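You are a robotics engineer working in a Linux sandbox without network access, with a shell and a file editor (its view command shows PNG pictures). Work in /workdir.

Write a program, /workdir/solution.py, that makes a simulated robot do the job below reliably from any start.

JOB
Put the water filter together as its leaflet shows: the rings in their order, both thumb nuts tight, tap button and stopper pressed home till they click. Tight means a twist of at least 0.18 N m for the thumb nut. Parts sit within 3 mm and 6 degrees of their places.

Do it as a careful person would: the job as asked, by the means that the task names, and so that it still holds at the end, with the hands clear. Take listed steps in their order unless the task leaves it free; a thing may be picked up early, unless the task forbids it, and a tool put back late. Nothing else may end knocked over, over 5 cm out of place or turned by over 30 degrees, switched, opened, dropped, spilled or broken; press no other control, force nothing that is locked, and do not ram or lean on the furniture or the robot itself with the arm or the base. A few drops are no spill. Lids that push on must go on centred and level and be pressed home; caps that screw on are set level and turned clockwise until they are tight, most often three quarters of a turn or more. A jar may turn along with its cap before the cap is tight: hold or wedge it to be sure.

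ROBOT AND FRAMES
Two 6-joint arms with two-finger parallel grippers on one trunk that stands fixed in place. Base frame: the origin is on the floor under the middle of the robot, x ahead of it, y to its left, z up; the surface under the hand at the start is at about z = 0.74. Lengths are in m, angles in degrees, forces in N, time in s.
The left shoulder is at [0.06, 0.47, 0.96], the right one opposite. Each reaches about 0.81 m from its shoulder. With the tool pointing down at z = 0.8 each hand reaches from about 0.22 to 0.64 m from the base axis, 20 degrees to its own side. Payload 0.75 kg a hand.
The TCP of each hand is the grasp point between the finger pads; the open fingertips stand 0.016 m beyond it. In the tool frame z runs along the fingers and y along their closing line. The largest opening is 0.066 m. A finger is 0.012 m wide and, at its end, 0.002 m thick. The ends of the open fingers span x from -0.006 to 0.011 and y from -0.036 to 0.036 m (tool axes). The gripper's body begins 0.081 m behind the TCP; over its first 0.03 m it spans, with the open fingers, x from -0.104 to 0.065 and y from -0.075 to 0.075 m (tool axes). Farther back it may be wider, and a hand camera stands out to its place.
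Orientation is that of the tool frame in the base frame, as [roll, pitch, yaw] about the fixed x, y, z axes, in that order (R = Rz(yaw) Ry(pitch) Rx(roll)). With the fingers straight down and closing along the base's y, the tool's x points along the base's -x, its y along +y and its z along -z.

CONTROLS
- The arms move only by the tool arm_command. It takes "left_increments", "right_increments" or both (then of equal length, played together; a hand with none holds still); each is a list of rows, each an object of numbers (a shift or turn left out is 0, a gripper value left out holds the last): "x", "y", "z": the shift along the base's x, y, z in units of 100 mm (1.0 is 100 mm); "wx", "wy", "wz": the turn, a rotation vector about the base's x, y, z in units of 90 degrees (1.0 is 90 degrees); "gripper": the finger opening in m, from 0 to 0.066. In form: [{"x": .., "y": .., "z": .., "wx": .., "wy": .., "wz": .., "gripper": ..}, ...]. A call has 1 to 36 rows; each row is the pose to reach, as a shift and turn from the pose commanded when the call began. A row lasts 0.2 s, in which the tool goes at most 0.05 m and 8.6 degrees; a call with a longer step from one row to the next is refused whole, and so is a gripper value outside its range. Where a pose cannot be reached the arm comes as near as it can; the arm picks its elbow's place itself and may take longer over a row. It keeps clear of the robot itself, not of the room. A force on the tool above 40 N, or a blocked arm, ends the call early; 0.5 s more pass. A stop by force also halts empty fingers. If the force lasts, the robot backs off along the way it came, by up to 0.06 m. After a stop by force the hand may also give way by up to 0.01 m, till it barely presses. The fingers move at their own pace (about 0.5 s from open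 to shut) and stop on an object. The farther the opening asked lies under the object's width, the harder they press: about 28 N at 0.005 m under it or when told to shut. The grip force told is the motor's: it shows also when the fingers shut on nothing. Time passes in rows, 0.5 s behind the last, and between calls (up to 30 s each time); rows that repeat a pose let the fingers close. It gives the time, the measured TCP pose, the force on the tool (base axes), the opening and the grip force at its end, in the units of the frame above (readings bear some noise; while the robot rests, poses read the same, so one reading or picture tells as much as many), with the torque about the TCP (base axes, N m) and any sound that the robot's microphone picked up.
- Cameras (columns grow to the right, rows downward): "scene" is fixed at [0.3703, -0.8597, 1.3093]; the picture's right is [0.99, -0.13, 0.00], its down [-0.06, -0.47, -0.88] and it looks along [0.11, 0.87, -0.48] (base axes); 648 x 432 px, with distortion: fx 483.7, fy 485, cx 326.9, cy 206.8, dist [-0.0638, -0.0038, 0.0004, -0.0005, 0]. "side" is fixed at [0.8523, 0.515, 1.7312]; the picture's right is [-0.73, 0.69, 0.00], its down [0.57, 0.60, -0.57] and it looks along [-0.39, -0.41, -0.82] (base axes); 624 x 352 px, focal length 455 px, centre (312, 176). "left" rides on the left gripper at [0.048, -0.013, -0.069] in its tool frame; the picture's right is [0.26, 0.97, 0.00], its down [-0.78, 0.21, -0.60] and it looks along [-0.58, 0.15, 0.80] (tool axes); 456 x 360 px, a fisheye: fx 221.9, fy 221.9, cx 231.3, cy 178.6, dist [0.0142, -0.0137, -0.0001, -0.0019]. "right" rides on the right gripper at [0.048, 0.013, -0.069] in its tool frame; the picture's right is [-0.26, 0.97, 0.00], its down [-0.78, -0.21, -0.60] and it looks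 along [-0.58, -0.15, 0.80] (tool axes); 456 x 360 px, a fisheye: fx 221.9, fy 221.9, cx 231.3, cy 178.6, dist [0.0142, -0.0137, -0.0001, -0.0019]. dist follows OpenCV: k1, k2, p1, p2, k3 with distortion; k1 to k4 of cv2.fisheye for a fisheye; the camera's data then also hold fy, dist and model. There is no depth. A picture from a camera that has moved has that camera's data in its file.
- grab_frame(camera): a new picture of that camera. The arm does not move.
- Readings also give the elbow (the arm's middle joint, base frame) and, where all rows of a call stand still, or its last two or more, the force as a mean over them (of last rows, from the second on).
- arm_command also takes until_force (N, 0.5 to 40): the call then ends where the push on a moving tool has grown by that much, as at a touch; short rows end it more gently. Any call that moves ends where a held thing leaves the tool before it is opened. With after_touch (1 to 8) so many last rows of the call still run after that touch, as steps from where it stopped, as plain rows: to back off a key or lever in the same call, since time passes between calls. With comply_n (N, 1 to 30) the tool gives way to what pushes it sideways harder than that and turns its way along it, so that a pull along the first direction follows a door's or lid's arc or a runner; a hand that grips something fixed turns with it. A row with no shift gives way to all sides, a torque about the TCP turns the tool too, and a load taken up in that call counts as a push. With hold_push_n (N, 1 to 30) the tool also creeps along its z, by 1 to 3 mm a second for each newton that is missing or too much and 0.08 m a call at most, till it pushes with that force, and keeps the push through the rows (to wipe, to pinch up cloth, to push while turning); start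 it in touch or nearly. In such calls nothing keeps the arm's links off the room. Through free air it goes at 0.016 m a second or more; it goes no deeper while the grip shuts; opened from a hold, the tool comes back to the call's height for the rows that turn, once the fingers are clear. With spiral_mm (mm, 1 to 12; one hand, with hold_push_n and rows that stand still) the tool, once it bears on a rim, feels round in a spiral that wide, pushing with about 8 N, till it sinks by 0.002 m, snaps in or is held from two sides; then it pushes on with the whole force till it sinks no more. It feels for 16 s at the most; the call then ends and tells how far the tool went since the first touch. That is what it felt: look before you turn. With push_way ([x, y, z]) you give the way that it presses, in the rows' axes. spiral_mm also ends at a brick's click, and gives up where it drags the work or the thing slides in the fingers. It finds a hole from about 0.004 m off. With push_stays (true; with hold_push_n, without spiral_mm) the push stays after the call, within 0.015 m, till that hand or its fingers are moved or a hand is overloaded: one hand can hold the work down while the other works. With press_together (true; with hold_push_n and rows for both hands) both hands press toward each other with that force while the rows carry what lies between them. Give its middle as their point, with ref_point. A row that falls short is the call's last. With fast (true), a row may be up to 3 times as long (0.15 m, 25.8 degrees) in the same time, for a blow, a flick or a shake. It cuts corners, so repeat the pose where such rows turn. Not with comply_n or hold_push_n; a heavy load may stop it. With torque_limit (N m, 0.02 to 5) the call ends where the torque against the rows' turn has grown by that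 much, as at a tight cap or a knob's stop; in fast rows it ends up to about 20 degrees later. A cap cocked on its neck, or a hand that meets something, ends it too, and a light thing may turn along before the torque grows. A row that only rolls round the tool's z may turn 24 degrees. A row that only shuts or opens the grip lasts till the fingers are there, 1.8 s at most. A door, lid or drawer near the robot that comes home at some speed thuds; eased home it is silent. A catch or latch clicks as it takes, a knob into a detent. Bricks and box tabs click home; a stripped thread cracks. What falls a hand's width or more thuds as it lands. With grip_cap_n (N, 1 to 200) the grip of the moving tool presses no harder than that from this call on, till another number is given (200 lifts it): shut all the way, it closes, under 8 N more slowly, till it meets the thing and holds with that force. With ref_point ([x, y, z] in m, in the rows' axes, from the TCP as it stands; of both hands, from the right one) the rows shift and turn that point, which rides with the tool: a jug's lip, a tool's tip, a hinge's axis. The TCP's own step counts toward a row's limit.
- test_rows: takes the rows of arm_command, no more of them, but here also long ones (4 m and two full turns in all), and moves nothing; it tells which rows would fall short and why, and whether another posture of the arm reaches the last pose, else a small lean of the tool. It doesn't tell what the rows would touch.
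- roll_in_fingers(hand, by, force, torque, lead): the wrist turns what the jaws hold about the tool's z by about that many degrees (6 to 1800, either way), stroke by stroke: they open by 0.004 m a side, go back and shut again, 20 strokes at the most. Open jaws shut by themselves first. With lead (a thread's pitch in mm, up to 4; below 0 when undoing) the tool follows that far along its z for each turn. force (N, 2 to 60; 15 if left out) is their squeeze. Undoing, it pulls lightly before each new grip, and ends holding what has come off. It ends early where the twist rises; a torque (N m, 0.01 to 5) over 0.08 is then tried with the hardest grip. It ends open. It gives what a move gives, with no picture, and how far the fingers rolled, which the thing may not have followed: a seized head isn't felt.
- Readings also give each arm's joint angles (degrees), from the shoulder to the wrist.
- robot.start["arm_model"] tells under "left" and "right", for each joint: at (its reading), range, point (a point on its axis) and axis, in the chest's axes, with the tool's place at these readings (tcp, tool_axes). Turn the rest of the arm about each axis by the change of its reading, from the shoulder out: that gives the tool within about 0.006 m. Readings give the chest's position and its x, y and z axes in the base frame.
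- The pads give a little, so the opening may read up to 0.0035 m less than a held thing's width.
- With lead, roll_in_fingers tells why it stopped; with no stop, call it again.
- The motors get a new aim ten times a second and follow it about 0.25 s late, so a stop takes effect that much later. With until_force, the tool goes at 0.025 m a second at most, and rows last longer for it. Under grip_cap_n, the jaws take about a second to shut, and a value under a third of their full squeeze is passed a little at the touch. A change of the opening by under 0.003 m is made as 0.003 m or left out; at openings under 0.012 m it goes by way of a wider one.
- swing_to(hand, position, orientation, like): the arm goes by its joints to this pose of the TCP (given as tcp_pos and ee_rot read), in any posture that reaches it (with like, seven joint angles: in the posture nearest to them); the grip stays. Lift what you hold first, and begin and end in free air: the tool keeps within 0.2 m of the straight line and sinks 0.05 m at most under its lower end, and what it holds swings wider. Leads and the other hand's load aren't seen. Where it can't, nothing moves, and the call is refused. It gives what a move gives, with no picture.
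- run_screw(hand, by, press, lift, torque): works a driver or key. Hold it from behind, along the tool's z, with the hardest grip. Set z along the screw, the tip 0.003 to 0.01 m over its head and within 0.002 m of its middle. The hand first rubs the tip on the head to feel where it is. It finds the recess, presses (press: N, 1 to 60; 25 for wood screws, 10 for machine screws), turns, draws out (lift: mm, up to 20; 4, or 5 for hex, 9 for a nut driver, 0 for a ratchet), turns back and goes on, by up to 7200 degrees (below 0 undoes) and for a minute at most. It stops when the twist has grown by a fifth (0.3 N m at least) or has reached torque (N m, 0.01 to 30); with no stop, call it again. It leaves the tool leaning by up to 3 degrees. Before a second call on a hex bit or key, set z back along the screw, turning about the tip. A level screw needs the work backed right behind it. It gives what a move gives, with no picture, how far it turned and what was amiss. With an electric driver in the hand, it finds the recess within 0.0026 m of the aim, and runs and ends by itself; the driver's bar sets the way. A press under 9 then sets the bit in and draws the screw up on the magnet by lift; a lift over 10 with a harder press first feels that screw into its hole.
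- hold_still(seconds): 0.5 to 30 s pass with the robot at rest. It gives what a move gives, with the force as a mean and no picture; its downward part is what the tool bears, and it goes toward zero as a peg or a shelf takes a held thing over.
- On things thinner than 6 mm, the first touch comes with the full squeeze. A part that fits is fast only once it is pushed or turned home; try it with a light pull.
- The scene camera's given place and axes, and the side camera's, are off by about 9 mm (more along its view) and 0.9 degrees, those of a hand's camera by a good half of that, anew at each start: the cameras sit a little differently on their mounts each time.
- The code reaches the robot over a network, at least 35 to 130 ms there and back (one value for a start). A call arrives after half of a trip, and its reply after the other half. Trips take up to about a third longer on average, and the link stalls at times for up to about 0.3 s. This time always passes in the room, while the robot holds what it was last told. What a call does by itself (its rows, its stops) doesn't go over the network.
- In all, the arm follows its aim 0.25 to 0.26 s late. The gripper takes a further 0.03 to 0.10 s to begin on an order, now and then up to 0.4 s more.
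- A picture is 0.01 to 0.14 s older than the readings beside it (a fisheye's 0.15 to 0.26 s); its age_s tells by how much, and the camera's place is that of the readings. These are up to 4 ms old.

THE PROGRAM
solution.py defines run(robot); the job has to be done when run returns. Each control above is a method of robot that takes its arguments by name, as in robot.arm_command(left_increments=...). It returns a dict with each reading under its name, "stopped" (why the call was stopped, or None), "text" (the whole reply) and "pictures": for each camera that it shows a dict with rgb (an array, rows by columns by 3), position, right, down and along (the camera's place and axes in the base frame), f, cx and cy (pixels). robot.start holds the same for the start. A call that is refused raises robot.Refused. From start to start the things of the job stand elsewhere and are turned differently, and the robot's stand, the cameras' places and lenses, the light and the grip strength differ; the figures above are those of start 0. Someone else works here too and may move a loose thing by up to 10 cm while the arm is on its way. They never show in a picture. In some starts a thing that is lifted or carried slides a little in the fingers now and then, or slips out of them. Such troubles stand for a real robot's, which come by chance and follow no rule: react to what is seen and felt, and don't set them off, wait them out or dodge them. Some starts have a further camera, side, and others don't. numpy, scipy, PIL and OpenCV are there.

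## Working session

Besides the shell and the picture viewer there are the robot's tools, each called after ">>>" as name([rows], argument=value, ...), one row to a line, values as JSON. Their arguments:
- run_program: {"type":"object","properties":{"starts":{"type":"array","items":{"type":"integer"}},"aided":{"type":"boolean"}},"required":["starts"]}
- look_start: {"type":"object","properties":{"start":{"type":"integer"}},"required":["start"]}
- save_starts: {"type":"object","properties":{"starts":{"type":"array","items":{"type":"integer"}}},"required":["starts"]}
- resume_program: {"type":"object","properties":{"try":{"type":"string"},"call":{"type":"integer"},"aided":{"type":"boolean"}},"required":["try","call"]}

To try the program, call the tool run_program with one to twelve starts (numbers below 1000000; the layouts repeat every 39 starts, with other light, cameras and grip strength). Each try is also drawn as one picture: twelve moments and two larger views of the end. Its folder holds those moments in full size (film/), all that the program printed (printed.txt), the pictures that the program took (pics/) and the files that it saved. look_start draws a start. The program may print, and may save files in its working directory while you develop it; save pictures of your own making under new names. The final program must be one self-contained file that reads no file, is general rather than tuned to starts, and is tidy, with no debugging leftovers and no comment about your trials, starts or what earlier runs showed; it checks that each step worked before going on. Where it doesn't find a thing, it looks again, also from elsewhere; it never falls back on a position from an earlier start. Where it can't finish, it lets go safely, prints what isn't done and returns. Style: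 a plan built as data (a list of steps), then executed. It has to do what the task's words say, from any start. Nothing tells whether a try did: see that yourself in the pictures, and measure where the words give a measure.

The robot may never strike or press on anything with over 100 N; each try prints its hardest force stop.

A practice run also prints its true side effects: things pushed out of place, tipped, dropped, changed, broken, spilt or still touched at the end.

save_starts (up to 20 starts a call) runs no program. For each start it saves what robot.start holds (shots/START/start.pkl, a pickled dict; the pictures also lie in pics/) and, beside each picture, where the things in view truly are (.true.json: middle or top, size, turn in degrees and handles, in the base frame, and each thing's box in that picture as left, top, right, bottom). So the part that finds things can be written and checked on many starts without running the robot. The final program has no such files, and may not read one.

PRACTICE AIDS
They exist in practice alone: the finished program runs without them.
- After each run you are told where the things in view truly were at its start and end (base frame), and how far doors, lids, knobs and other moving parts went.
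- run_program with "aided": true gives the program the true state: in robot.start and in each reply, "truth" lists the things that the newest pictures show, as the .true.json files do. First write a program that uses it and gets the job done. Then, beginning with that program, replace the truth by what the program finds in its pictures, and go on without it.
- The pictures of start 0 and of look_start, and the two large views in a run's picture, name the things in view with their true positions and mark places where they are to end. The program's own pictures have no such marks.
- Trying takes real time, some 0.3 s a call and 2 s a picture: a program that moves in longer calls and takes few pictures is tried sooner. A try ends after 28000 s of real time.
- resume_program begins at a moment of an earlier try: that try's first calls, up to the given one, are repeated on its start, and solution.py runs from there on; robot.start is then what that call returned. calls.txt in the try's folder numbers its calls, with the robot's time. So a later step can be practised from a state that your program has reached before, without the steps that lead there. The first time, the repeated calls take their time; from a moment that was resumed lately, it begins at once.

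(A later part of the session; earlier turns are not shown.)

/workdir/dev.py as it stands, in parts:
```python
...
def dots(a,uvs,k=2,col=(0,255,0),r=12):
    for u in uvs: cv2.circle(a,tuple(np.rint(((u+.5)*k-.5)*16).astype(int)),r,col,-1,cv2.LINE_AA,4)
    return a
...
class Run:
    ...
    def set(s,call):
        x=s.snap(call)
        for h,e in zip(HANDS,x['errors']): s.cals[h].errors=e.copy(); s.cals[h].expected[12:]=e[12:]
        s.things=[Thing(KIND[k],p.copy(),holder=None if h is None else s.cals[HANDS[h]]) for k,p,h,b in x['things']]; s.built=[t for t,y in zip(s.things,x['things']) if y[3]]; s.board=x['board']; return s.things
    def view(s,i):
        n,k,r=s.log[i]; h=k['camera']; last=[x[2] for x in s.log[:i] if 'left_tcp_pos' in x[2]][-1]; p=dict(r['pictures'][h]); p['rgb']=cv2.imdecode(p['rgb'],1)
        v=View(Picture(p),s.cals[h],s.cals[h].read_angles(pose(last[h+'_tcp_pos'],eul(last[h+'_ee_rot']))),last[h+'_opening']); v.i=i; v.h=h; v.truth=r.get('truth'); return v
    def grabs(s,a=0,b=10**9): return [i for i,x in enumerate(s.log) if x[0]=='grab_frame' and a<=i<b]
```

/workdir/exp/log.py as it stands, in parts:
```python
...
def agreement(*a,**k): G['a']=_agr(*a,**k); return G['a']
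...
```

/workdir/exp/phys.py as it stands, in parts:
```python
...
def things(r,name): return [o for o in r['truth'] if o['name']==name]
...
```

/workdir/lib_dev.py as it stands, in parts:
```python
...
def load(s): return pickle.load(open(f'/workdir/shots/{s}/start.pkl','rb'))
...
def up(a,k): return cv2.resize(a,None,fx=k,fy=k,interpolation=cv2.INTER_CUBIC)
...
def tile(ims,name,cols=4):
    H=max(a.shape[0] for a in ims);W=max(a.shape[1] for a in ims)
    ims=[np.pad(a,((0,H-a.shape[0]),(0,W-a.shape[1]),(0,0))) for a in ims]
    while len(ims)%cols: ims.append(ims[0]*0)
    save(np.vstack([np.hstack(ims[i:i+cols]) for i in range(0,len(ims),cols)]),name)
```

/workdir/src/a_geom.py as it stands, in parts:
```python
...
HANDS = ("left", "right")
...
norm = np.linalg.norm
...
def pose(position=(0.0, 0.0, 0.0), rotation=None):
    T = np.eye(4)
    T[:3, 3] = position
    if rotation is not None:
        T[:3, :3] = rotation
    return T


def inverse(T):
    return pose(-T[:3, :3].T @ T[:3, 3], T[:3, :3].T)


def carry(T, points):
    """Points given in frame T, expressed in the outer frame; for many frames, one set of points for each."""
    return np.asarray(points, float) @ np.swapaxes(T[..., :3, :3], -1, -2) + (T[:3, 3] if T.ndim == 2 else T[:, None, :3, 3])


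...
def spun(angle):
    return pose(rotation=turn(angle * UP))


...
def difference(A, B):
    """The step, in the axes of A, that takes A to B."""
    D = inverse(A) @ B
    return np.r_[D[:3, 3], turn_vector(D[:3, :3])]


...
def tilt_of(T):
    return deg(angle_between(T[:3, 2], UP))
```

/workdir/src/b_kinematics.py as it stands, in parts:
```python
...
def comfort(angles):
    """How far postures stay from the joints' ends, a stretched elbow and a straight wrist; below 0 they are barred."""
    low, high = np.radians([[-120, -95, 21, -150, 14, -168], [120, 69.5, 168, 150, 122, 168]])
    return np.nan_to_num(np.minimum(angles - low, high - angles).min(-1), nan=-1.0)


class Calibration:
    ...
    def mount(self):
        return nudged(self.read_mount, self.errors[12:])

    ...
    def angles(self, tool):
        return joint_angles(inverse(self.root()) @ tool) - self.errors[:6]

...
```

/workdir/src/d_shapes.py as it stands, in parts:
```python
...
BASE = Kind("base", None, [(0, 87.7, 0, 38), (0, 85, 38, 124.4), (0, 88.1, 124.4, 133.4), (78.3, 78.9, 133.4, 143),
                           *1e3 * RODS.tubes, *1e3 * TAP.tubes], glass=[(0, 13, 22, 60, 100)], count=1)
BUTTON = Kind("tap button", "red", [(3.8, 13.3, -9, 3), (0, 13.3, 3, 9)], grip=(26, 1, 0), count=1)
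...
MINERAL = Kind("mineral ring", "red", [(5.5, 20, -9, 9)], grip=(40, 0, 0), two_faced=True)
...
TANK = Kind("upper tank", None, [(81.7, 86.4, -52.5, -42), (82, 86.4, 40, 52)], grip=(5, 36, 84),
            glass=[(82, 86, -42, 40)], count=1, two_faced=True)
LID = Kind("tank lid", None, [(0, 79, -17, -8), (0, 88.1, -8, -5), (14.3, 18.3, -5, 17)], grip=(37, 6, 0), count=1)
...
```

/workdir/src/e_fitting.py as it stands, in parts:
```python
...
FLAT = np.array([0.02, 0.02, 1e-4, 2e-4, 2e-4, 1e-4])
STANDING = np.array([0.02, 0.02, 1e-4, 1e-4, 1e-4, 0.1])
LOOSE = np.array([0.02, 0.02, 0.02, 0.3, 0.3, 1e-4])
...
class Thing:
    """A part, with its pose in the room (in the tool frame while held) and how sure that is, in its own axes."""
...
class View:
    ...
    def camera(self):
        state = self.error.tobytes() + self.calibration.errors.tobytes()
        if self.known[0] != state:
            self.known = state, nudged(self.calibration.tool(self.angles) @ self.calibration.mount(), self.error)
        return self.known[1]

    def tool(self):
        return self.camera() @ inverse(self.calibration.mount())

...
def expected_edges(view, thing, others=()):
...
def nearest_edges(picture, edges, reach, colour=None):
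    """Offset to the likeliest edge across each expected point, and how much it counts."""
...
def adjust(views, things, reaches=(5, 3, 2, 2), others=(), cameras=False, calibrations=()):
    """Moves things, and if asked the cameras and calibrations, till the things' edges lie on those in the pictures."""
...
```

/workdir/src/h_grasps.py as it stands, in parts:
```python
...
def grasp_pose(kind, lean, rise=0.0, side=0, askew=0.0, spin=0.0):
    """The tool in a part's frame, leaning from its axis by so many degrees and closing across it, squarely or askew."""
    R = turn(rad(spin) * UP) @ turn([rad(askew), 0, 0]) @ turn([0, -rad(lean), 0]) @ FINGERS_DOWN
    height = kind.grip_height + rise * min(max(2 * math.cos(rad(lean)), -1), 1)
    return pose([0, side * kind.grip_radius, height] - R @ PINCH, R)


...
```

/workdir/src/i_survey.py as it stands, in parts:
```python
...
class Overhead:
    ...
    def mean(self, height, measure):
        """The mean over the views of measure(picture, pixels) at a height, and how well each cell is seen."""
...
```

View /workdir/v/a.png

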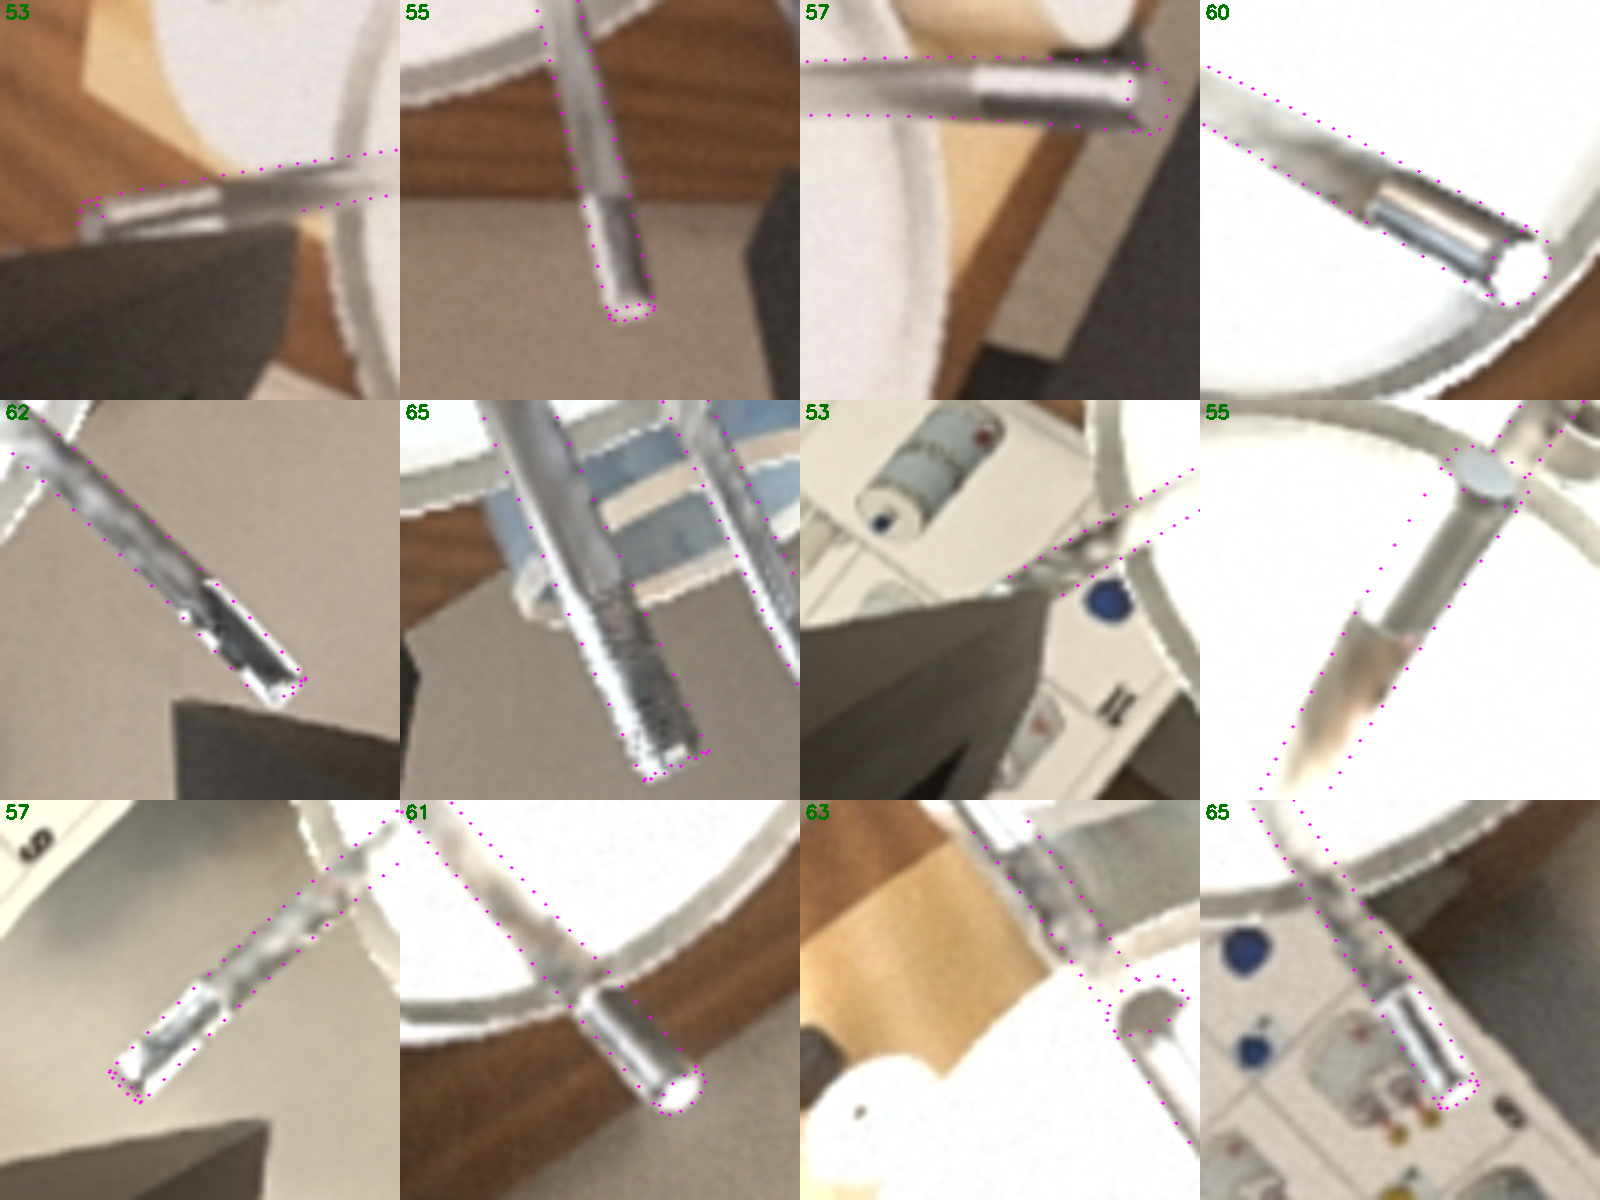

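```bash
cd /workdir; cat src/i_survey.py | sed -n 1,400p
```

```text
# ---------------------------------------------------------------- finding things

WORK_AREA = np.array([[0.16, -0.68], [0.78, 0.68]])
PART_HEIGHT = 0.759


def on_level(camera, rays, height):
    """Where rays (camera frame) meet a level plane, and how far away."""
    ways = np.einsum("...ij,...j->...i", camera[..., :3, :3], rays)
    distance = (camera[..., 2, 3] - height) / np.maximum(-ways[..., 2], 1e-3)
    return camera[..., :2, 3] + distance[..., None] * ways[..., :2], distance


def colour_spots(view):
    """The colour and the ray of each patch that could be a small part."""
    camera, spots = view.camera(), []
    for number, colour in enumerate(TINTS):
        mask = (view.picture.likeness(colour) > 0.5).astype(np.uint8)
        for contour in cv2.findContours(mask, cv2.RETR_LIST, cv2.CHAIN_APPROX_NONE)[0]:
            if 20 < len(contour) < 200 and cv2.contourArea(contour, True) < -0.055 * len(contour) ** 2:
                rays = view.picture.rays(contour)
                ray = unit(rays.mean(0))
                place, distance = on_level(camera, ray, PART_HEIGHT)
                if (0.009 < norm(rays - ray, axis=1).mean() * distance < 0.034 and distance < 0.55
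                        and np.all((place > WORK_AREA[0]) & (place < WORK_AREA[1])) and view.sees(rays, (), camera).all()):
                    spots.append((number, ray))
    return spots


def calibrate_roughly(views):
    """Finds the joint offsets at which the colour spots of different views fall together on the table."""
    arms = list({id(view.calibration): view.calibration for view in views}.values())
    spots = [(number, colour, ray) for number, view in enumerate(views) for colour, ray in colour_spots(view)]
    number, colour, rays = (np.array(column) for column in zip(*spots))
    owner = np.array([arms.index(views[each].calibration) for each in number])
    angles = np.array([views[each].angles for each in number])
    first, second = np.nonzero((number[:, None] < number) & (colour[:, None] == colour))

    def scatter(offsets, width, pairs):
        places = np.zeros((len(rays), 2))
        for index, (arm, offset) in enumerate(zip(arms, offsets.reshape(-1, 6))):
            own = owner == index
            places[own] = on_level(arm.tool(angles[own] + offset * arm.spread[:6]) @ arm.mount(), rays[own], PART_HEIGHT)[0]
        gaps = ((places[first[pairs]] - places[second[pairs]]) ** 2).sum(1)
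        return 0.25 * offsets @ offsets - np.exp(-0.5 * gaps / width ** 2).sum()

    offsets = np.zeros((len(arms), 6))
    for index in range(len(arms)):
        pairs = (owner[first] == index) & (owner[second] == index)
        trials = np.tile(offsets, (7 ** 3, 1, 1))
        trials[:, index, 3:] = 0.8 * (np.indices((7, 7, 7)).reshape(3, -1).T - 3)
        offsets = min(trials, key=lambda trial: scatter(trial.ravel(), 0.015, pairs))
    for width in (0.012, 0.006):
        offsets = minimize(scatter, offsets.ravel(), (width, slice(None)), tol=0.05).x
    for arm, offset in zip(arms, offsets.reshape(-1, 6)):
        arm.errors[:6] += offset * arm.spread[:6]


class Overhead:
    """Many views laid over each other on level planes, as maps of the work area."""

    CELL = 0.002

    def __init__(self, views, others=()):
        self.views, self.masks = views, []
        self.cells = np.stack(np.meshgrid(*(np.arange(*span, self.CELL) for span in WORK_AREA.T), indexing="ij"), -1)
        for view in views:
            camera, picture = view.camera(), view.picture
            pixels = np.stack(np.meshgrid(np.arange(1.5, picture.width, 4), np.arange(1.5, picture.height, 4)), -1)
            rays = picture.rays(pixels)
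            clear = view.sees(rays * on_level(camera, rays, PART_HEIGHT)[1][:, None].clip(0, 1), others, camera)
            self.masks.append(cv2.erode(clear.reshape(pixels.shape[:2]).astype(np.float32), None))

    def mean(self, height, measure):
        """The mean over the views of measure(picture, pixels) at a height, and how well each cell is seen."""
        points = np.dstack([self.cells, np.full(self.cells.shape[:2], height)]).astype(np.float32)
        total = weights = 0.0
        for view, mask in zip(self.views, self.masks):
            camera = view.camera()
            local = (points - camera[:3, 3].astype(np.float32)) @ camera[:3, :3].astype(np.float32)
            pixels = view.picture.project(local)
            sharpness = (0.33 * max(camera[2, 3] - height, 0) / (local ** 2).sum(-1)) ** 2
            weight = view.picture.sample((pixels - 1.5) / 4, mask) * sharpness.clip(0, 2) * (sharpness > 0.04)
            total, weights = total + weight * measure(view.picture, pixels), weights + weight
        return total / (weights + 0.15), weights

    def at(self, layer, points):
        return map_coordinates(layer, np.moveaxis((points[..., :2] - WORK_AREA[0]) / self.CELL, -1, 0), order=1)

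    def band(self, inner, outer):
        """A ring-shaped filter that sums to 1, and the direction of each of its cells as a complex number."""
        reach = int(outer / self.CELL) + 2
        offsets = self.CELL * np.arange(-reach, reach + 1)
        offsets = offsets[:, None] + 1j * offsets
        ring = (np.minimum(abs(offsets) - inner, outer - abs(offsets)) / self.CELL + 0.5).clip(0, 1)
        return ring / ring.sum(), np.exp(1j * np.angle(offsets))

    def edges(self, height):
        """Strength of the edges, with twice their direction as the phase."""
        def measure(picture, pixels):
            down, right = np.gradient(picture.sample(pixels), axis=(0, 1))
            tensor = ((down + 1j * right) ** 2).mean(-1)
            return tensor / (abs(tensor) + 6.0 ** 2)
        return self.mean(height, measure)[0]

    def circles(self, edges, radius, slack):
        """For each cell, how well the edges follow a circle round it."""
        ring, direction = self.band(radius - slack, radius + slack)
        return fftconvolve(edges, ring / direction ** 2, "same").real

    def patches(self, colour, height, radius):
        """For each cell, how much of a colour there is in a disc round it, wide areas of that colour left out."""
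        likeness = self.mean(height, lambda picture, pixels: picture.sample(pixels, picture.likeness(colour)))[0]
        likeness = cv2.morphologyEx(likeness, cv2.MORPH_TOPHAT, (self.band(-1, 0.036)[0] > 0).astype(np.uint8))
        return fftconvolve(likeness, self.band(-1, 0.8 * radius)[0], "same")

    def peaks(self, score, least, apart=0.025):
        """The places of the score's peaks, the highest first."""
        top = (score == cv2.dilate(score, np.ones((2 * int(apart / self.CELL / 1.4) + 1,) * 2))) & (score > least)
        return self.cells[top][np.argsort(-score[top])]


def find_board(overhead):
    """The board's pose: the rectangle of its size that stands out brightest from the table."""
    shade = overhead.mean(BOARD, lambda picture, pixels: np.log(picture.sample(pixels)[..., 1:].sum(-1) + 40))[0]
    slopes = np.dstack(np.gradient(shade)).reshape(-1, 2).clip(-0.1, 0.1)
    fits = []
    for heading in np.radians(np.arange(-20, 20.1, 0.25)):
        axes = turn(heading * UP)[:, :2].T
        middle, score = np.array([0, 0, (BOARD + TABLE) / 2]), 0.0
        for axis, half in zip(axes, BOARD_SIZE):
            along = overhead.cells.reshape(-1, 2) @ axis[:2] / overhead.CELL + 500
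            rise = np.convolve(np.bincount(along.round().astype(int), slopes @ axis[:2], 1000), [1, 2, 1], "same")
            span = round(2 * half / overhead.CELL)
            both = np.sqrt(rise[:-span].clip(0) * -rise[span:].clip(max=0))
            middle, score = middle + axis * ((both.argmax() - 500) * overhead.CELL + half), score + both.max()
        fits.append((score, pose(middle, turn(heading * UP))))
    return max(fits, key=lambda fit: fit[0])[1]


def find_backdrop(room, views):
    """The wide pale areas behind the board, such as the leaflet, as a tree of places."""
    overhead = Overhead(views, [thing for thing in room.things if thing.kind.radius > 0.025])
    pale = overhead.mean(TABLE + 0.004, lambda picture, pixels: picture.sample(pixels, picture.likeness("white")))[0] > 0.3
    pale &= room.beyond_board(np.dstack([overhead.cells, pale]))[..., :2].max(-1) > 0.01
    for thing in room.things:
        pale &= norm(overhead.cells - thing.place[:2], axis=-1) > thing.kind.radius * (1 + 0.5 * (thing.kind is TANK))
    pale = cv2.morphologyEx(pale.astype(np.uint8), cv2.MORPH_OPEN, np.ones((14, 14))) > 0
    return cKDTree(np.vstack([overhead.cells[pale & (overhead.cells[..., 0] > BACK_OF_TABLE)], WORK_AREA[1]]))


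def best_views(views, point, others, count):
    """The views that show a point from nearest by."""
    rated = []
    for view in views:
        local = carry(inverse(view.camera()), point + CORNERS)
        rated.append(view.sees(local, others, view.camera()).mean() ** 2 / norm(local[0]))
    return [views[index] for index in np.argsort(rated)[::-1][:count] if rated[index] > 0]


def find_base(views, overhead):
    """The base by its top rim, set so that its rods fall on dark spots and its tap on the side that shows one."""
    place = overhead.peaks(overhead.circles(overhead.edges(BOARD + 0.135), 0.087, 0.003), 0)[0]
    poses = np.array([spun(heading) for heading in np.radians(np.arange(180))])
    poses = np.vstack([shifted(poses, [*place + 0.001 * (np.array(step) - 8), BOARD]) for step in np.ndindex(17, 17)])
    dark = sum(overhead.mean(BOARD + height, lambda picture, pixels: 255 - picture.sample(pixels)[..., 2])[0]
               for height in (0.15, 0.18, 0.21))
    dark = cv2.morphologyEx(dark, cv2.MORPH_TOPHAT, np.ones((9, 9)))
    best = poses[overhead.at(dark, carry(poses, RODS.tubes[:, [4, 5, 2]])).prod(1).argmax()]
    bases = [Thing(BASE, best @ spun(heading), STANDING) for heading in (0, math.pi)]
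    for base in bases:
        adjust(views, [base], (2, 2))
    return max(bases, key=lambda base: agreement(views, Thing(TAP, base.pose), [base]))


def recognise(room, views, kinds, place, thorough=True, guess=None):
    """The part that fits best at a place, lying flat or in any other way, and its score. A guess comes with close views."""
    views = views if guess else best_views(views, np.r_[place[:2], PART_HEIGHT], room.things, 6)
    others = [other for other in room.things if norm(other.place[:2] - place[:2]) < other.kind.extent + 0.15]
    inset = -room.beyond_board(np.r_[place[:2], BOARD])[:2].max()

    def fitted(thing, reaches):
        own = [replace(view) for view in views]
        adjust(own, [thing], reaches, others, cameras=bool(guess))
        return agreement(own, thing, others) - 15 * room.misfit(thing), thing

    def best(trials):
        rough = sorted((fitted(thing, (10, 6, 3) if guess else (5, 3)) for thing in trials), key=lambda fit: -fit[0])
        return max((fitted(thing, (3, 2, 2)) for _, thing in rough[:4]), key=lambda fit: fit[0])

    flat = best([Thing(kind, lying(kind, place, axis, BOARD if inset > 0 else TABLE), FLAT if thorough or inset > 0.008 else LOOSE)
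                 for kind in kinds for axis in (UP, -UP)[:2 - kind.two_faced]])
    if not thorough or flat[0] > 0.68 and not -0.03 < inset < 0.004 and not guess:
        return flat
    other = best([Thing(kind, lying(kind, place, slanted(tilt, heading), BOARD if inset > 0.01 else TABLE), LOOSE)
                  for kind in ([flat[1].kind] if flat[0] > 0.68 else kinds) for tilt in (25, 52, 90, 130, 160)[:5 - 2 * kind.two_faced]
                  for heading in HEADINGS[::1 + (tilt > 135)]] + [replace(guess, spread=LOOSE) for guess in [guess] if guess])
    score, thing = other if other[0] > flat[0] + 0.03 and 5 < tilt_of(other[1].pose) < 175 or other[0] > flat[0] + 0.15 else flat
    if thing.kind.two_faced and thing.axis[2] < 0:
        thing.pose = nudged(thing.pose, [0, 0, 0, math.pi, 0, 0])
    return score, thing


def find_large(room, views):
    """Adds the base, the tank and the lid to the room, where they are not known yet."""
    overhead = Overhead(views, [thing for thing in room.things if thing.kind is BASE])
    if room.lacks(BASE):
        room.things.append(find_base(views, overhead))
    for kind, rim in ((TANK, TANK.top), (LID, -0.005)):
        if room.lacks(kind):
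            score = overhead.circles(overhead.edges(BOARD - 0.002 + rim - kind.bottom), kind.radius - 0.001, 0.004)
            for place in [place for place in overhead.peaks(score, 0.15) if room.gap_at(place) > 0.03][:1]:
                thing = Thing(kind, lying(kind, place, UP, BOARD - 0.002), LOOSE)
                adjust(views, [thing], (8, 5, 3, 2, 2), room.things)
                if agreement(views, thing, room.things) > 0.35:
                    room.things.append(thing)


def likely_places(room, views):
    """Places where unknown small parts may lie, the likeliest first, each with the colour seen there."""
    overhead = Overhead(views, [thing for thing in room.things if thing.kind in (BASE, LID)])
    low, high = overhead.edges(BOARD + 0.015), overhead.edges(BOARD + 0.059)
    patches = np.array([overhead.patches(colour, PART_HEIGHT, 0.016) for colour in TINTS])
    coloured = patches.max(0) + 0.7 * (overhead.circles(low, 0.02, 0.002) + overhead.circles(low, 0.0055, 0.0015))
    white = overhead.patches("white", BOARD + 0.027, 0.026) + maximum_filter(
        overhead.circles(high, 0.0266, 0.002) + overhead.circles(high, 0.004, 0.002), 3)
    return ([(place, TINTS[np.argmax([overhead.at(layer, place[None]) for layer in patches])]) for place in overhead.peaks(coloured, 0.3)]
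            + [(place, "white") for place in overhead.peaks(white, 0.4)])


def find_small(room, views, thorough=True):
    """Adds the small parts that the views show and that are not known yet. Gives the places that stay in doubt."""
    doubtful = []
    for place, colour in likely_places(room, views):
        kinds = [kind for kind in KINDS if kind.colour == colour and room.lacks(kind)]
        if kinds and room.gap_at(place) > 0.004 and sum(each == colour for _, each, _ in doubtful) < 4:
            score, thing = recognise(room, views, kinds, place, thorough)
            if score > (0.5 if thorough else 0.4):
                room.things.append(thing)
            else:
                doubtful.append((score, colour, thing))
    return [thing for _, _, thing in sorted(doubtful, key=lambda fit: -fit[0]) if room.lacks(thing.kind)]


def take_stock(room, views):
    """Calibrates the arms on the views of a survey, and finds the board and the things."""
    calibrations = [arm.calibration for arm in room.arms]
    calibrate_roughly(views)
    for thorough in (False, True):
        room.things, room.board = [], find_board(Overhead(views))
        find_large(room, views)
        doubtful = find_small(room, views, thorough)
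        marks = [thing for thing in room.things if thorough or thing.kind not in (BASE, CANDLE)]
        adjust(views, marks, (2, 2, 2) if thorough else (4, 3, 3, 2, 2), room.things, True, calibrations)
    room.backdrop = find_backdrop(room, views)
    return doubtful


def refit(views, thing, others, reaches=(8, 5, 3, 2, 2)):
    """Fits a thing, and the errors of the views, from where it is thought to be. Tells how well they then agree."""
    adjust(views, [thing], reaches, others, cameras=True)
    return agreement(views, thing, others)


def hidden_places(room, views):
    """The places on and round the board that the views show worst."""
    overhead = Overhead(views, room.around())
    seen = overhead.mean(PART_HEIGHT, lambda picture, pixels: 1)[1]
    cells = np.dstack([overhead.cells, seen])
    open_ground = np.all(room.beyond_board(cells)[..., :2] < 0.07, axis=-1) & (cells[..., 0] > PLATFORM_FRONT + 0.03)
    for thing in room.around():
        open_ground &= norm(overhead.cells - thing.place[:2], axis=-1) > thing.kind.radius + 0.012
    return overhead.peaks(fftconvolve(open_ground / (1 + seen), overhead.band(-1, 0.03)[0], "same"), 0.15, 0.12)
```

```bash
cd /workdir; cat > u3.py <<'E'
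from dev import *
import dev
run=sys.argv[1]; end=int(sys.argv[2])
R=Run('runs/'+run); first=[s for s in R.snaps if s['name']=='prepare'][0]['call']
T0=R.set(first); B0=T0[0].pose.copy(); E0=[c.errors.copy() for c in R.cals.values()]
allT=[]; V=[]
for i in R.grabs(0,end):
    T=R.set(max(i+1,first)) if i>=first else R.set(first); v=R.view(i); v.things=[]; ch=B0@inverse(T[0].pose)
    for t in T:
        if t.holder: v.things.append(t); continue
        if t in R.built: t.pose=ch@t.pose
        m=[a for a in allT if a.kind is t.kind and norm(a.place-t.place)<0.008]
        if not m:
            t.spread=STANDING if t.kind is BASE else LOOSE if tilt_of(t.pose)>1 or t.kind in (TANK,LID) else FLAT; allT.append(t); m=[t]
        v.things.append(m[0])
    V.append(v)
R.set(first)
_ee=expected_edges
def ee(view,thing,others=()): return _ee(view,thing,view.things) if thing in view.things else None
dev.expected_edges=ee
fit=[t for t in allT if t.kind not in (BUTTON,)]
for v in V: v.slack=1
t=time.time(); adjust(V,fit,(3,2),cameras=True,calibrations=list(R.cals.values()))
for v in V: v.slack=0.3
adjust(V,fit,(2,2,2),cameras=True,calibrations=list(R.cals.values())); print(time.time()-t)
for e,c in zip(E0,R.cals.values()): print(((c.errors-e)*np.tile(np.r_[[1e3]*3,[57.3]*3],3)*np.r_[[.0573]*3,[1]*15]).round(2))
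print(difference(B0,allT[0].pose)*np.r_[[1e3]*3,[57.3]*3])
pickle.dump(([c.errors for c in R.cals.values()],allT[0].pose,[(t.kind.name,t.pose) for t in allT]),open(f'v/gold_{run}.pkl','wb'))
G=[c.errors.copy() for c in R.cals.values()]
for v in V:
    if not any(t.holder for t in v.things): continue
    h=HANDS.index(v.h); c=v.calibration; w=replace(v,error=np.zeros(6)); out=[]
    C=w.camera().copy(); tip=min((carry(allT[0].pose,[0,y,.2192]) for y in (.039,-.039)),key=lambda p:norm(p-w.tool()[:3,3]))
    if norm(tip-w.tool()[:3,3])>0.06: continue
    g=carry(inverse(C),tip); gv=carry(inverse(v.camera()),tip)
    c.errors=E0[h]; s=carry(inverse(w.camera()),carry(B0@inverse(allT[0].pose),tip)); c.errors=G[h]
    print(v.i,v.h,'survey-gold',(C[:3,:3]@(s-g)*1e3).round(1),'view-gold',(C[:3,:3]@(gv-g)*1e3).round(1))
E
(python u3.py 034_start0 300 > v/o0.txt &  python u3.py 034_start20 300 > v/o1.txt; wait); cat v/o0.txt v/o1.txt
```

```text
8.262475490570068
[-0.05  0.05  0.09  0.09 -0.03  0.03  0.3  -0.31 -0.96 -0.18 -0.05 -0.01 -0.04  0.18 -0.06  0.04 -0.02 -0.02]
[ 0.01 -0.06  0.21 -0.02 -0.1   0.01  0.12  0.29 -0.11  0.11 -0.05  0.   -0.22 -0.32  0.3   0.01  0.02  0.04]
[ 0.11  0.15  0.17  0.    0.   -0.05]
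116 right survey-gold [0.3 0.2 0. ] view-gold [0.1 0.  0.1]
123 right survey-gold [ 0.3  0.2 -0. ] view-gold [ 0.3 -0.2 -0.1]
130 right survey-gold [ 0.3  0.2 -0. ] view-gold [ 0.3 -0.1 -0. ]
154 left survey-gold [ 0.1 -0.2 -0.5] view-gold [-0.1  0.   0.1]
159 left survey-gold [ 0.2 -0.2 -0.5] view-gold [ 0.1 -0.2  0.1]
183 right survey-gold [ 0.2  0.2 -0. ] view-gold [-0.1  0.   0. ]
186 right survey-gold [ 0.2  0.1 -0. ] view-gold [-0.1 -0.1  0.1]
189 right survey-gold [ 0.2  0.2 -0. ] view-gold [-0.3  0.1 -0.2]
199 right survey-gold [ 0.2  0.1 -0. ] view-gold [-0.1  0.  -0.1]
224 left survey-gold [ 0.1 -0.1 -0.8] view-gold [-0.2 -0.1 -0.2]
230 left survey-gold [ 0.  -0.1 -0.8] view-gold [-0.1  0.1  0.2]
235 left survey-gold [ 0.  -0.1 -0.9] view-gold [-0.  -0.1  0.3]
241 left survey-gold [ 0.1 -0.1 -0.8] view-gold [0.1 0.1 0. ]
246 left survey-gold [ 0.  -0.1 -0.8] view-gold [-0.   0.1  0.2]
252 left survey-gold [ 0.1 -0.1 -0.8] view-gold [-0.1  0.1  0.2]
254 left survey-gold [ 0.  -0.1 -0.8] view-gold [-0.1 -0.2  0.4]
257 left survey-gold [ 0.  -0.1 -0.8] view-gold [-0.1 -0.   0.3]
263 left survey-gold [ 0.  -0.1 -0.8] view-gold [-0.1 -0.   0.2]
269 left survey-gold [ 0.1 -0.1 -0.8] view-gold [-0.  -0.1  0.3]
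273 left survey-gold [ 0.  -0.1 -0.8] view-gold [ 0.1 -0.1  0.2]
277 left survey-gold [ 0.  -0.1 -0.8] view-gold [-0.1 -0.1  0.3]
283 left survey-gold [ 0.1 -0.1 -0.8] view-gold [-0.1 -0.2  0.2]
289 left survey-gold [ 0.  -0.1 -0.8] view-gold [ 0.1 -0.   0.2]
293 left survey-gold [ 0.  -0.1 -0.9] view-gold [ 0.1 -0.   0.3]
299 left survey-gold [ 0.1 -0.1 -0.8] view-gold [ 0.1 -0.1  0.3]
7.636110782623291
[-0.01 -0.14  0.08  0.02  0.01  0.01  0.25 -0.19 -1.61 -0.13  0.02 -0.   -0.02 -0.33  0.26 -0.01  0.01  0.01]
[-0.   -0.02  0.1  -0.02  0.03  0.07  0.23  0.06 -1.05  0.07 -0.12 -0.    0.06 -0.28 -0.22 -0.02  0.04  0.02]
[-0.35  0.01 -0.54 -0.01  0.01 -0.01]
131 right survey-gold [-0.7 -0.2  0.5] view-gold [ 0.1 -0.  -0.1]
137 right survey-gold [-0.7 -0.2  0.5] view-gold [ 0.1  0.2 -0. ]
142 right survey-gold [-0.7 -0.2  0.5] view-gold [ 0.1  0.2 -0.1]
166 left survey-gold [-0.3 -0.1  0.4] view-gold [-0.  -0.  -0.1]
169 left survey-gold [-0.3 -0.1  0.4] view-gold [-0.2 -0.  -0.2]
177 left survey-gold [-0.3 -0.1  0.4] view-gold [-0.1 -0.  -0. ]
184 left survey-gold [-0.3 -0.1  0.4] view-gold [ 0.1  0.  -0.2]
190 left survey-gold [-0.2 -0.1  0.5] view-gold [ 0.1  0.1 -0.1]
193 left survey-gold [-0.4 -0.3  0.5] view-gold [-0.   0.1  0.1]
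202 left survey-gold [-0.4 -0.3  0.5] view-gold [-0.1  0.  -0.1]
205 left survey-gold [-0.4 -0.3  0.5] view-gold [-0.1  0.  -0. ]
210 left survey-gold [-0.4 -0.3  0.5] view-gold [ 0.2  0.2 -0.3]
215 left survey-gold [-0.4 -0.3  0.5] view-gold [ 0.1  0.1 -0.1]
240 right survey-gold [-0.7 -0.2  0.4] view-gold [ 0.1  0.1 -0.2]
246 right survey-gold [-0.7 -0.2  0.4] view-gold [-0.1  0.1  0.1]
252 right survey-gold [-0.7 -0.2  0.4] view-gold [-0.3  0.2 -0.2]
258 right survey-gold [-0.7 -0.2  0.4] view-gold [ 0.   0.  -0.1]
263 right survey-gold [-0.7 -0.2  0.4] view-gold [-0.2  0.1 -0. ]
267 right survey-gold [-0.7 -0.2  0.4] view-gold [ 0.  -0.2 -0.1]
274 right survey-gold [-0.7 -0.2  0.4] view-gold [-0.   0.1  0.1]
280 right survey-gold [-0.7 -0.2  0.4] view-gold [-0.1  0.1 -0.1]
283 right survey-gold [-0.7 -0.2  0.4] view-gold [ 0.2 -0.2  0. ]
289 right survey-gold [-0.7 -0.2  0.4] view-gold [ 0.   0.1 -0. ]
292 right survey-gold [-0.7 -0.2  0.4] view-gold [ 0.1 -0.2 -0.1]
298 right survey-gold [-0.7 -0.2  0.4] view-gold [ 0.4 -0.4  0.1]
```

```bash
cd /workdir; cat > u4.py <<'E'
from dev import *
run=sys.argv[1]; end=int(sys.argv[2])
R=Run('runs/'+run); first=[s for s in R.snaps if s['name']=='prepare'][0]['call']
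G,GB,_=pickle.load(open(f'v/gold_{run}.pkl','rb')); C=list(R.cals.values())
def metric(B):
    out=[]; dice=np.random.default_rng(0)
    for c,g in zip(C,G):
        tools=np.array([GB@pose([0,y,.23])@spun(s)@grasp_pose(MINERAL,l) for y in (.039,-.039) for l in (-40,-20,0,20,40) for s in np.arange(0,6.28,.3)])
        q=c.angles(tools); ok=comfort(q)>0; d=[]
        for qq,y in zip(q[ok],np.repeat([.039,-.039],len(q)//2)[ok]):
            e=c.errors; a=carry(inverse(c.tool(qq)@c.mount()),carry(B,[0,y,.22])); c.errors=g; cam=c.tool(qq)@c.mount(); b=carry(inverse(cam),carry(GB,[0,y,.22])); c.errors=e; d.append(cam[:3,:3]@(a-b)*1e3)
        d=np.array(d); out.append(f'{d.mean(0).round(1)} max{norm(d[:,:2],axis=1).max():.1f}')
    return ' '.join(out)
for slack in (1,0.3,0.15):
    T=R.set(first); V=[R.view(i) for i in R.grabs(0,first)]
    if slack==1: print('as run',metric(T[0].pose))
    for t in T: t.spread=STANDING if t.kind is BASE else LOOSE if tilt_of(t.pose)>1 or t.kind in (TANK,LID) else FLAT
    for v in V: v.slack=slack
    adjust(V,[t for t in T if t.kind is not BUTTON],(3,2,2,2),T,cameras=True,calibrations=C); print(slack,metric(T[0].pose))
# single-view base fits with the camera fixed
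for i in R.grabs(first,end):
    T=R.set(i+1); v=R.view(i); ch=GB@inverse(T[0].pose)
    for t in R.built: t.pose=ch@t.pose
    for c,g in zip(C,G): c.errors=g.copy()
    if norm(v.tool()[:2,3]-GB[:2,3])>0.06: continue
    b=Thing(BASE,GB,np.array([0.002,0.002,1e-4,1e-4,1e-4,0.02])); a0=agreement([v],b,T[1:]); adjust([v],[b],(5,3,2,2),T[1:]); print(i,(difference(GB,b.pose)*np.r_[[1e3]*3,[57.3]*3])[[0,1,5]].round(1),f'{a0:.2f} {agreement([v],b,T[1:]):.2f}',end=' | ')
E
(python u4.py 034_start0 270 > v/o0.txt &  python u4.py 034_start20 260 > v/o1.txt; wait); cat v/o0.txt; echo; cat v/o1.txt
```

```text
as run [ 0.1 -0.1 -0.5] max0.4 [0.1 0.3 0.1] max0.6
1 [ 0.1 -0.1 -0.5] max0.5 [0.1 0.3 0.1] max0.6
0.3 [ 0.1  0.  -0.7] max0.4 [ 0.1  0.4 -0.2] max0.6
0.15 [ 0.2  0.1 -0.7] max0.5 [ 0.1  0.4 -0.2] max0.7
116 [-0.5 -1.1  0.9] 0.54 0.54 | 123 [-0.5  0.1 -0.1] 0.44 0.54 | 130 [-0.8 -0.7  0.4] 0.47 0.55 | 141 [-0.1 -0.1  0. ] 0.63 0.64 | 154 [-0.2  0.2  0.2] 0.33 0.33 | 159 [-0.7  0.5  1.4] 0.25 0.35 | 170 [-0.4 -0.1  0.6] 0.51 0.57 | 183 [-0.  -0.1 -0.1] 0.56 0.56 | 186 [0.3 0.3 0.1] 0.66 0.70 | 189 [ 0.5  0.1 -0.2] 0.55 0.61 | 199 [ 0.1 -0.1  0. ] 0.57 0.58 | 209 [ 0.2  0.2 -0. ] 0.65 0.67 | 224 [2.1 0.6 2.6] 0.34 0.42 | 230 [1.7 0.2 2. ] 0.38 0.42 | 235 [1.3 0.6 1.6] 0.42 0.41 | 241 [1.3 0.3 2. ] 0.37 0.43 | 246 [1.5 0.2 1.7] 0.42 0.46 | 252 [1.8 0.4 2.5] 0.35 0.41 | 254 [0.9 0.9 0.9] 0.43 0.44 | 257 [0.9 0.5 1.1] 0.44 0.45 | 263 [1.1 0.7 1.1] 0.41 0.41 | 269 [1.8 0.6 2.7] 0.38 0.43 | 
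as run [-0.2 -0.1  0.5] max0.4 [-0.4 -0.2  0.6] max0.8
1 [-0.2 -0.   0.3] max0.5 [-0.4 -0.2  0.6] max0.8
0.3 [-0.2 -0.   0.2] max0.3 [-0.2 -0.2  0.4] max0.6
0.15 [-0.2 -0.   0.2] max0.3 [-0.2 -0.2  0.3] max0.6
131 [-0.4 -0.1  0.5] 0.47 0.49 | 137 [-0.8 -0.8  0.8] 0.52 0.51 | 142 [-0.7 -0.5  0.7] 0.54 0.52 | 151 [-0.3 -0.1  1.1] 0.54 0.56 | 166 [ 0.6 -1.2  0.3] 0.43 0.43 | 169 [ 0.5 -0.4 -0.1] 0.36 0.38 | 177 [-0.   0.1  0. ] 0.42 0.42 | 184 [ 0.5 -1.   0.3] 0.41 0.42 | 190 [ 0.3 -0.7  0.6] 0.45 0.42 | 193 [ 0.4 -2.1 -0. ] 0.54 0.53 | 202 [ 0.8 -2.8  0.1] 0.51 0.54 | 205 [ 0.7 -2.9  0.1] 0.45 0.49 | 210 [ 0.5 -3.3  0.1] 0.50 0.57 | 215 [ 0.2 -1.1 -0. ] 0.51 0.50 | 225 [-0.1  0.1 -0.1] 0.49 0.50 | 240 [-0.6 -0.5  0.2] 0.56 0.59 | 246 [-0.3 -0.4  0.2] 0.56 0.55 | 252 [-0.1 -0.4  0.3] 0.56 0.56 | 258 [-0.6 -0.5  0.4] 0.56 0.56 | 
```

```bash
cd /workdir; cat > u5.py <<'E'
from dev import *
ims=[]
for run,ii in (('034_start0',(224,159)),('034_start20',(210,166))):
  R=Run('runs/'+run); G,GB,_=pickle.load(open(f'v/gold_{run}.pkl','rb'))
  for i in ii:
    T=R.set(i+1); v=R.view(i); ch=GB@inverse(T[0].pose)
    for t in R.built: t.pose=ch@t.pose
    for c,g in zip(R.cals.values(),G): c.errors=g.copy()
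    e=expected_edges(v,T[0],T); off,w=nearest_edges(v.picture,e,3); k=4
    x,y=np.clip(e.pixels.mean(0).astype(int)-[115,90],0,[456-230,360-180]); a=up((255*(v.picture.rgb[y:y+180,x:x+230]/255.)**1.6).astype(np.uint8),k)
    dots(a,e.pixels-[x,y],k,(0,200,0),r=16); dots(a,(e.pixels+e.normals*off[:,None]-[x,y])[w>0.15],k,(255,0,0),r=16); ims.append(a)
tile(ims,'a',2)
E
python u5.py
```

```text
(no output)
```

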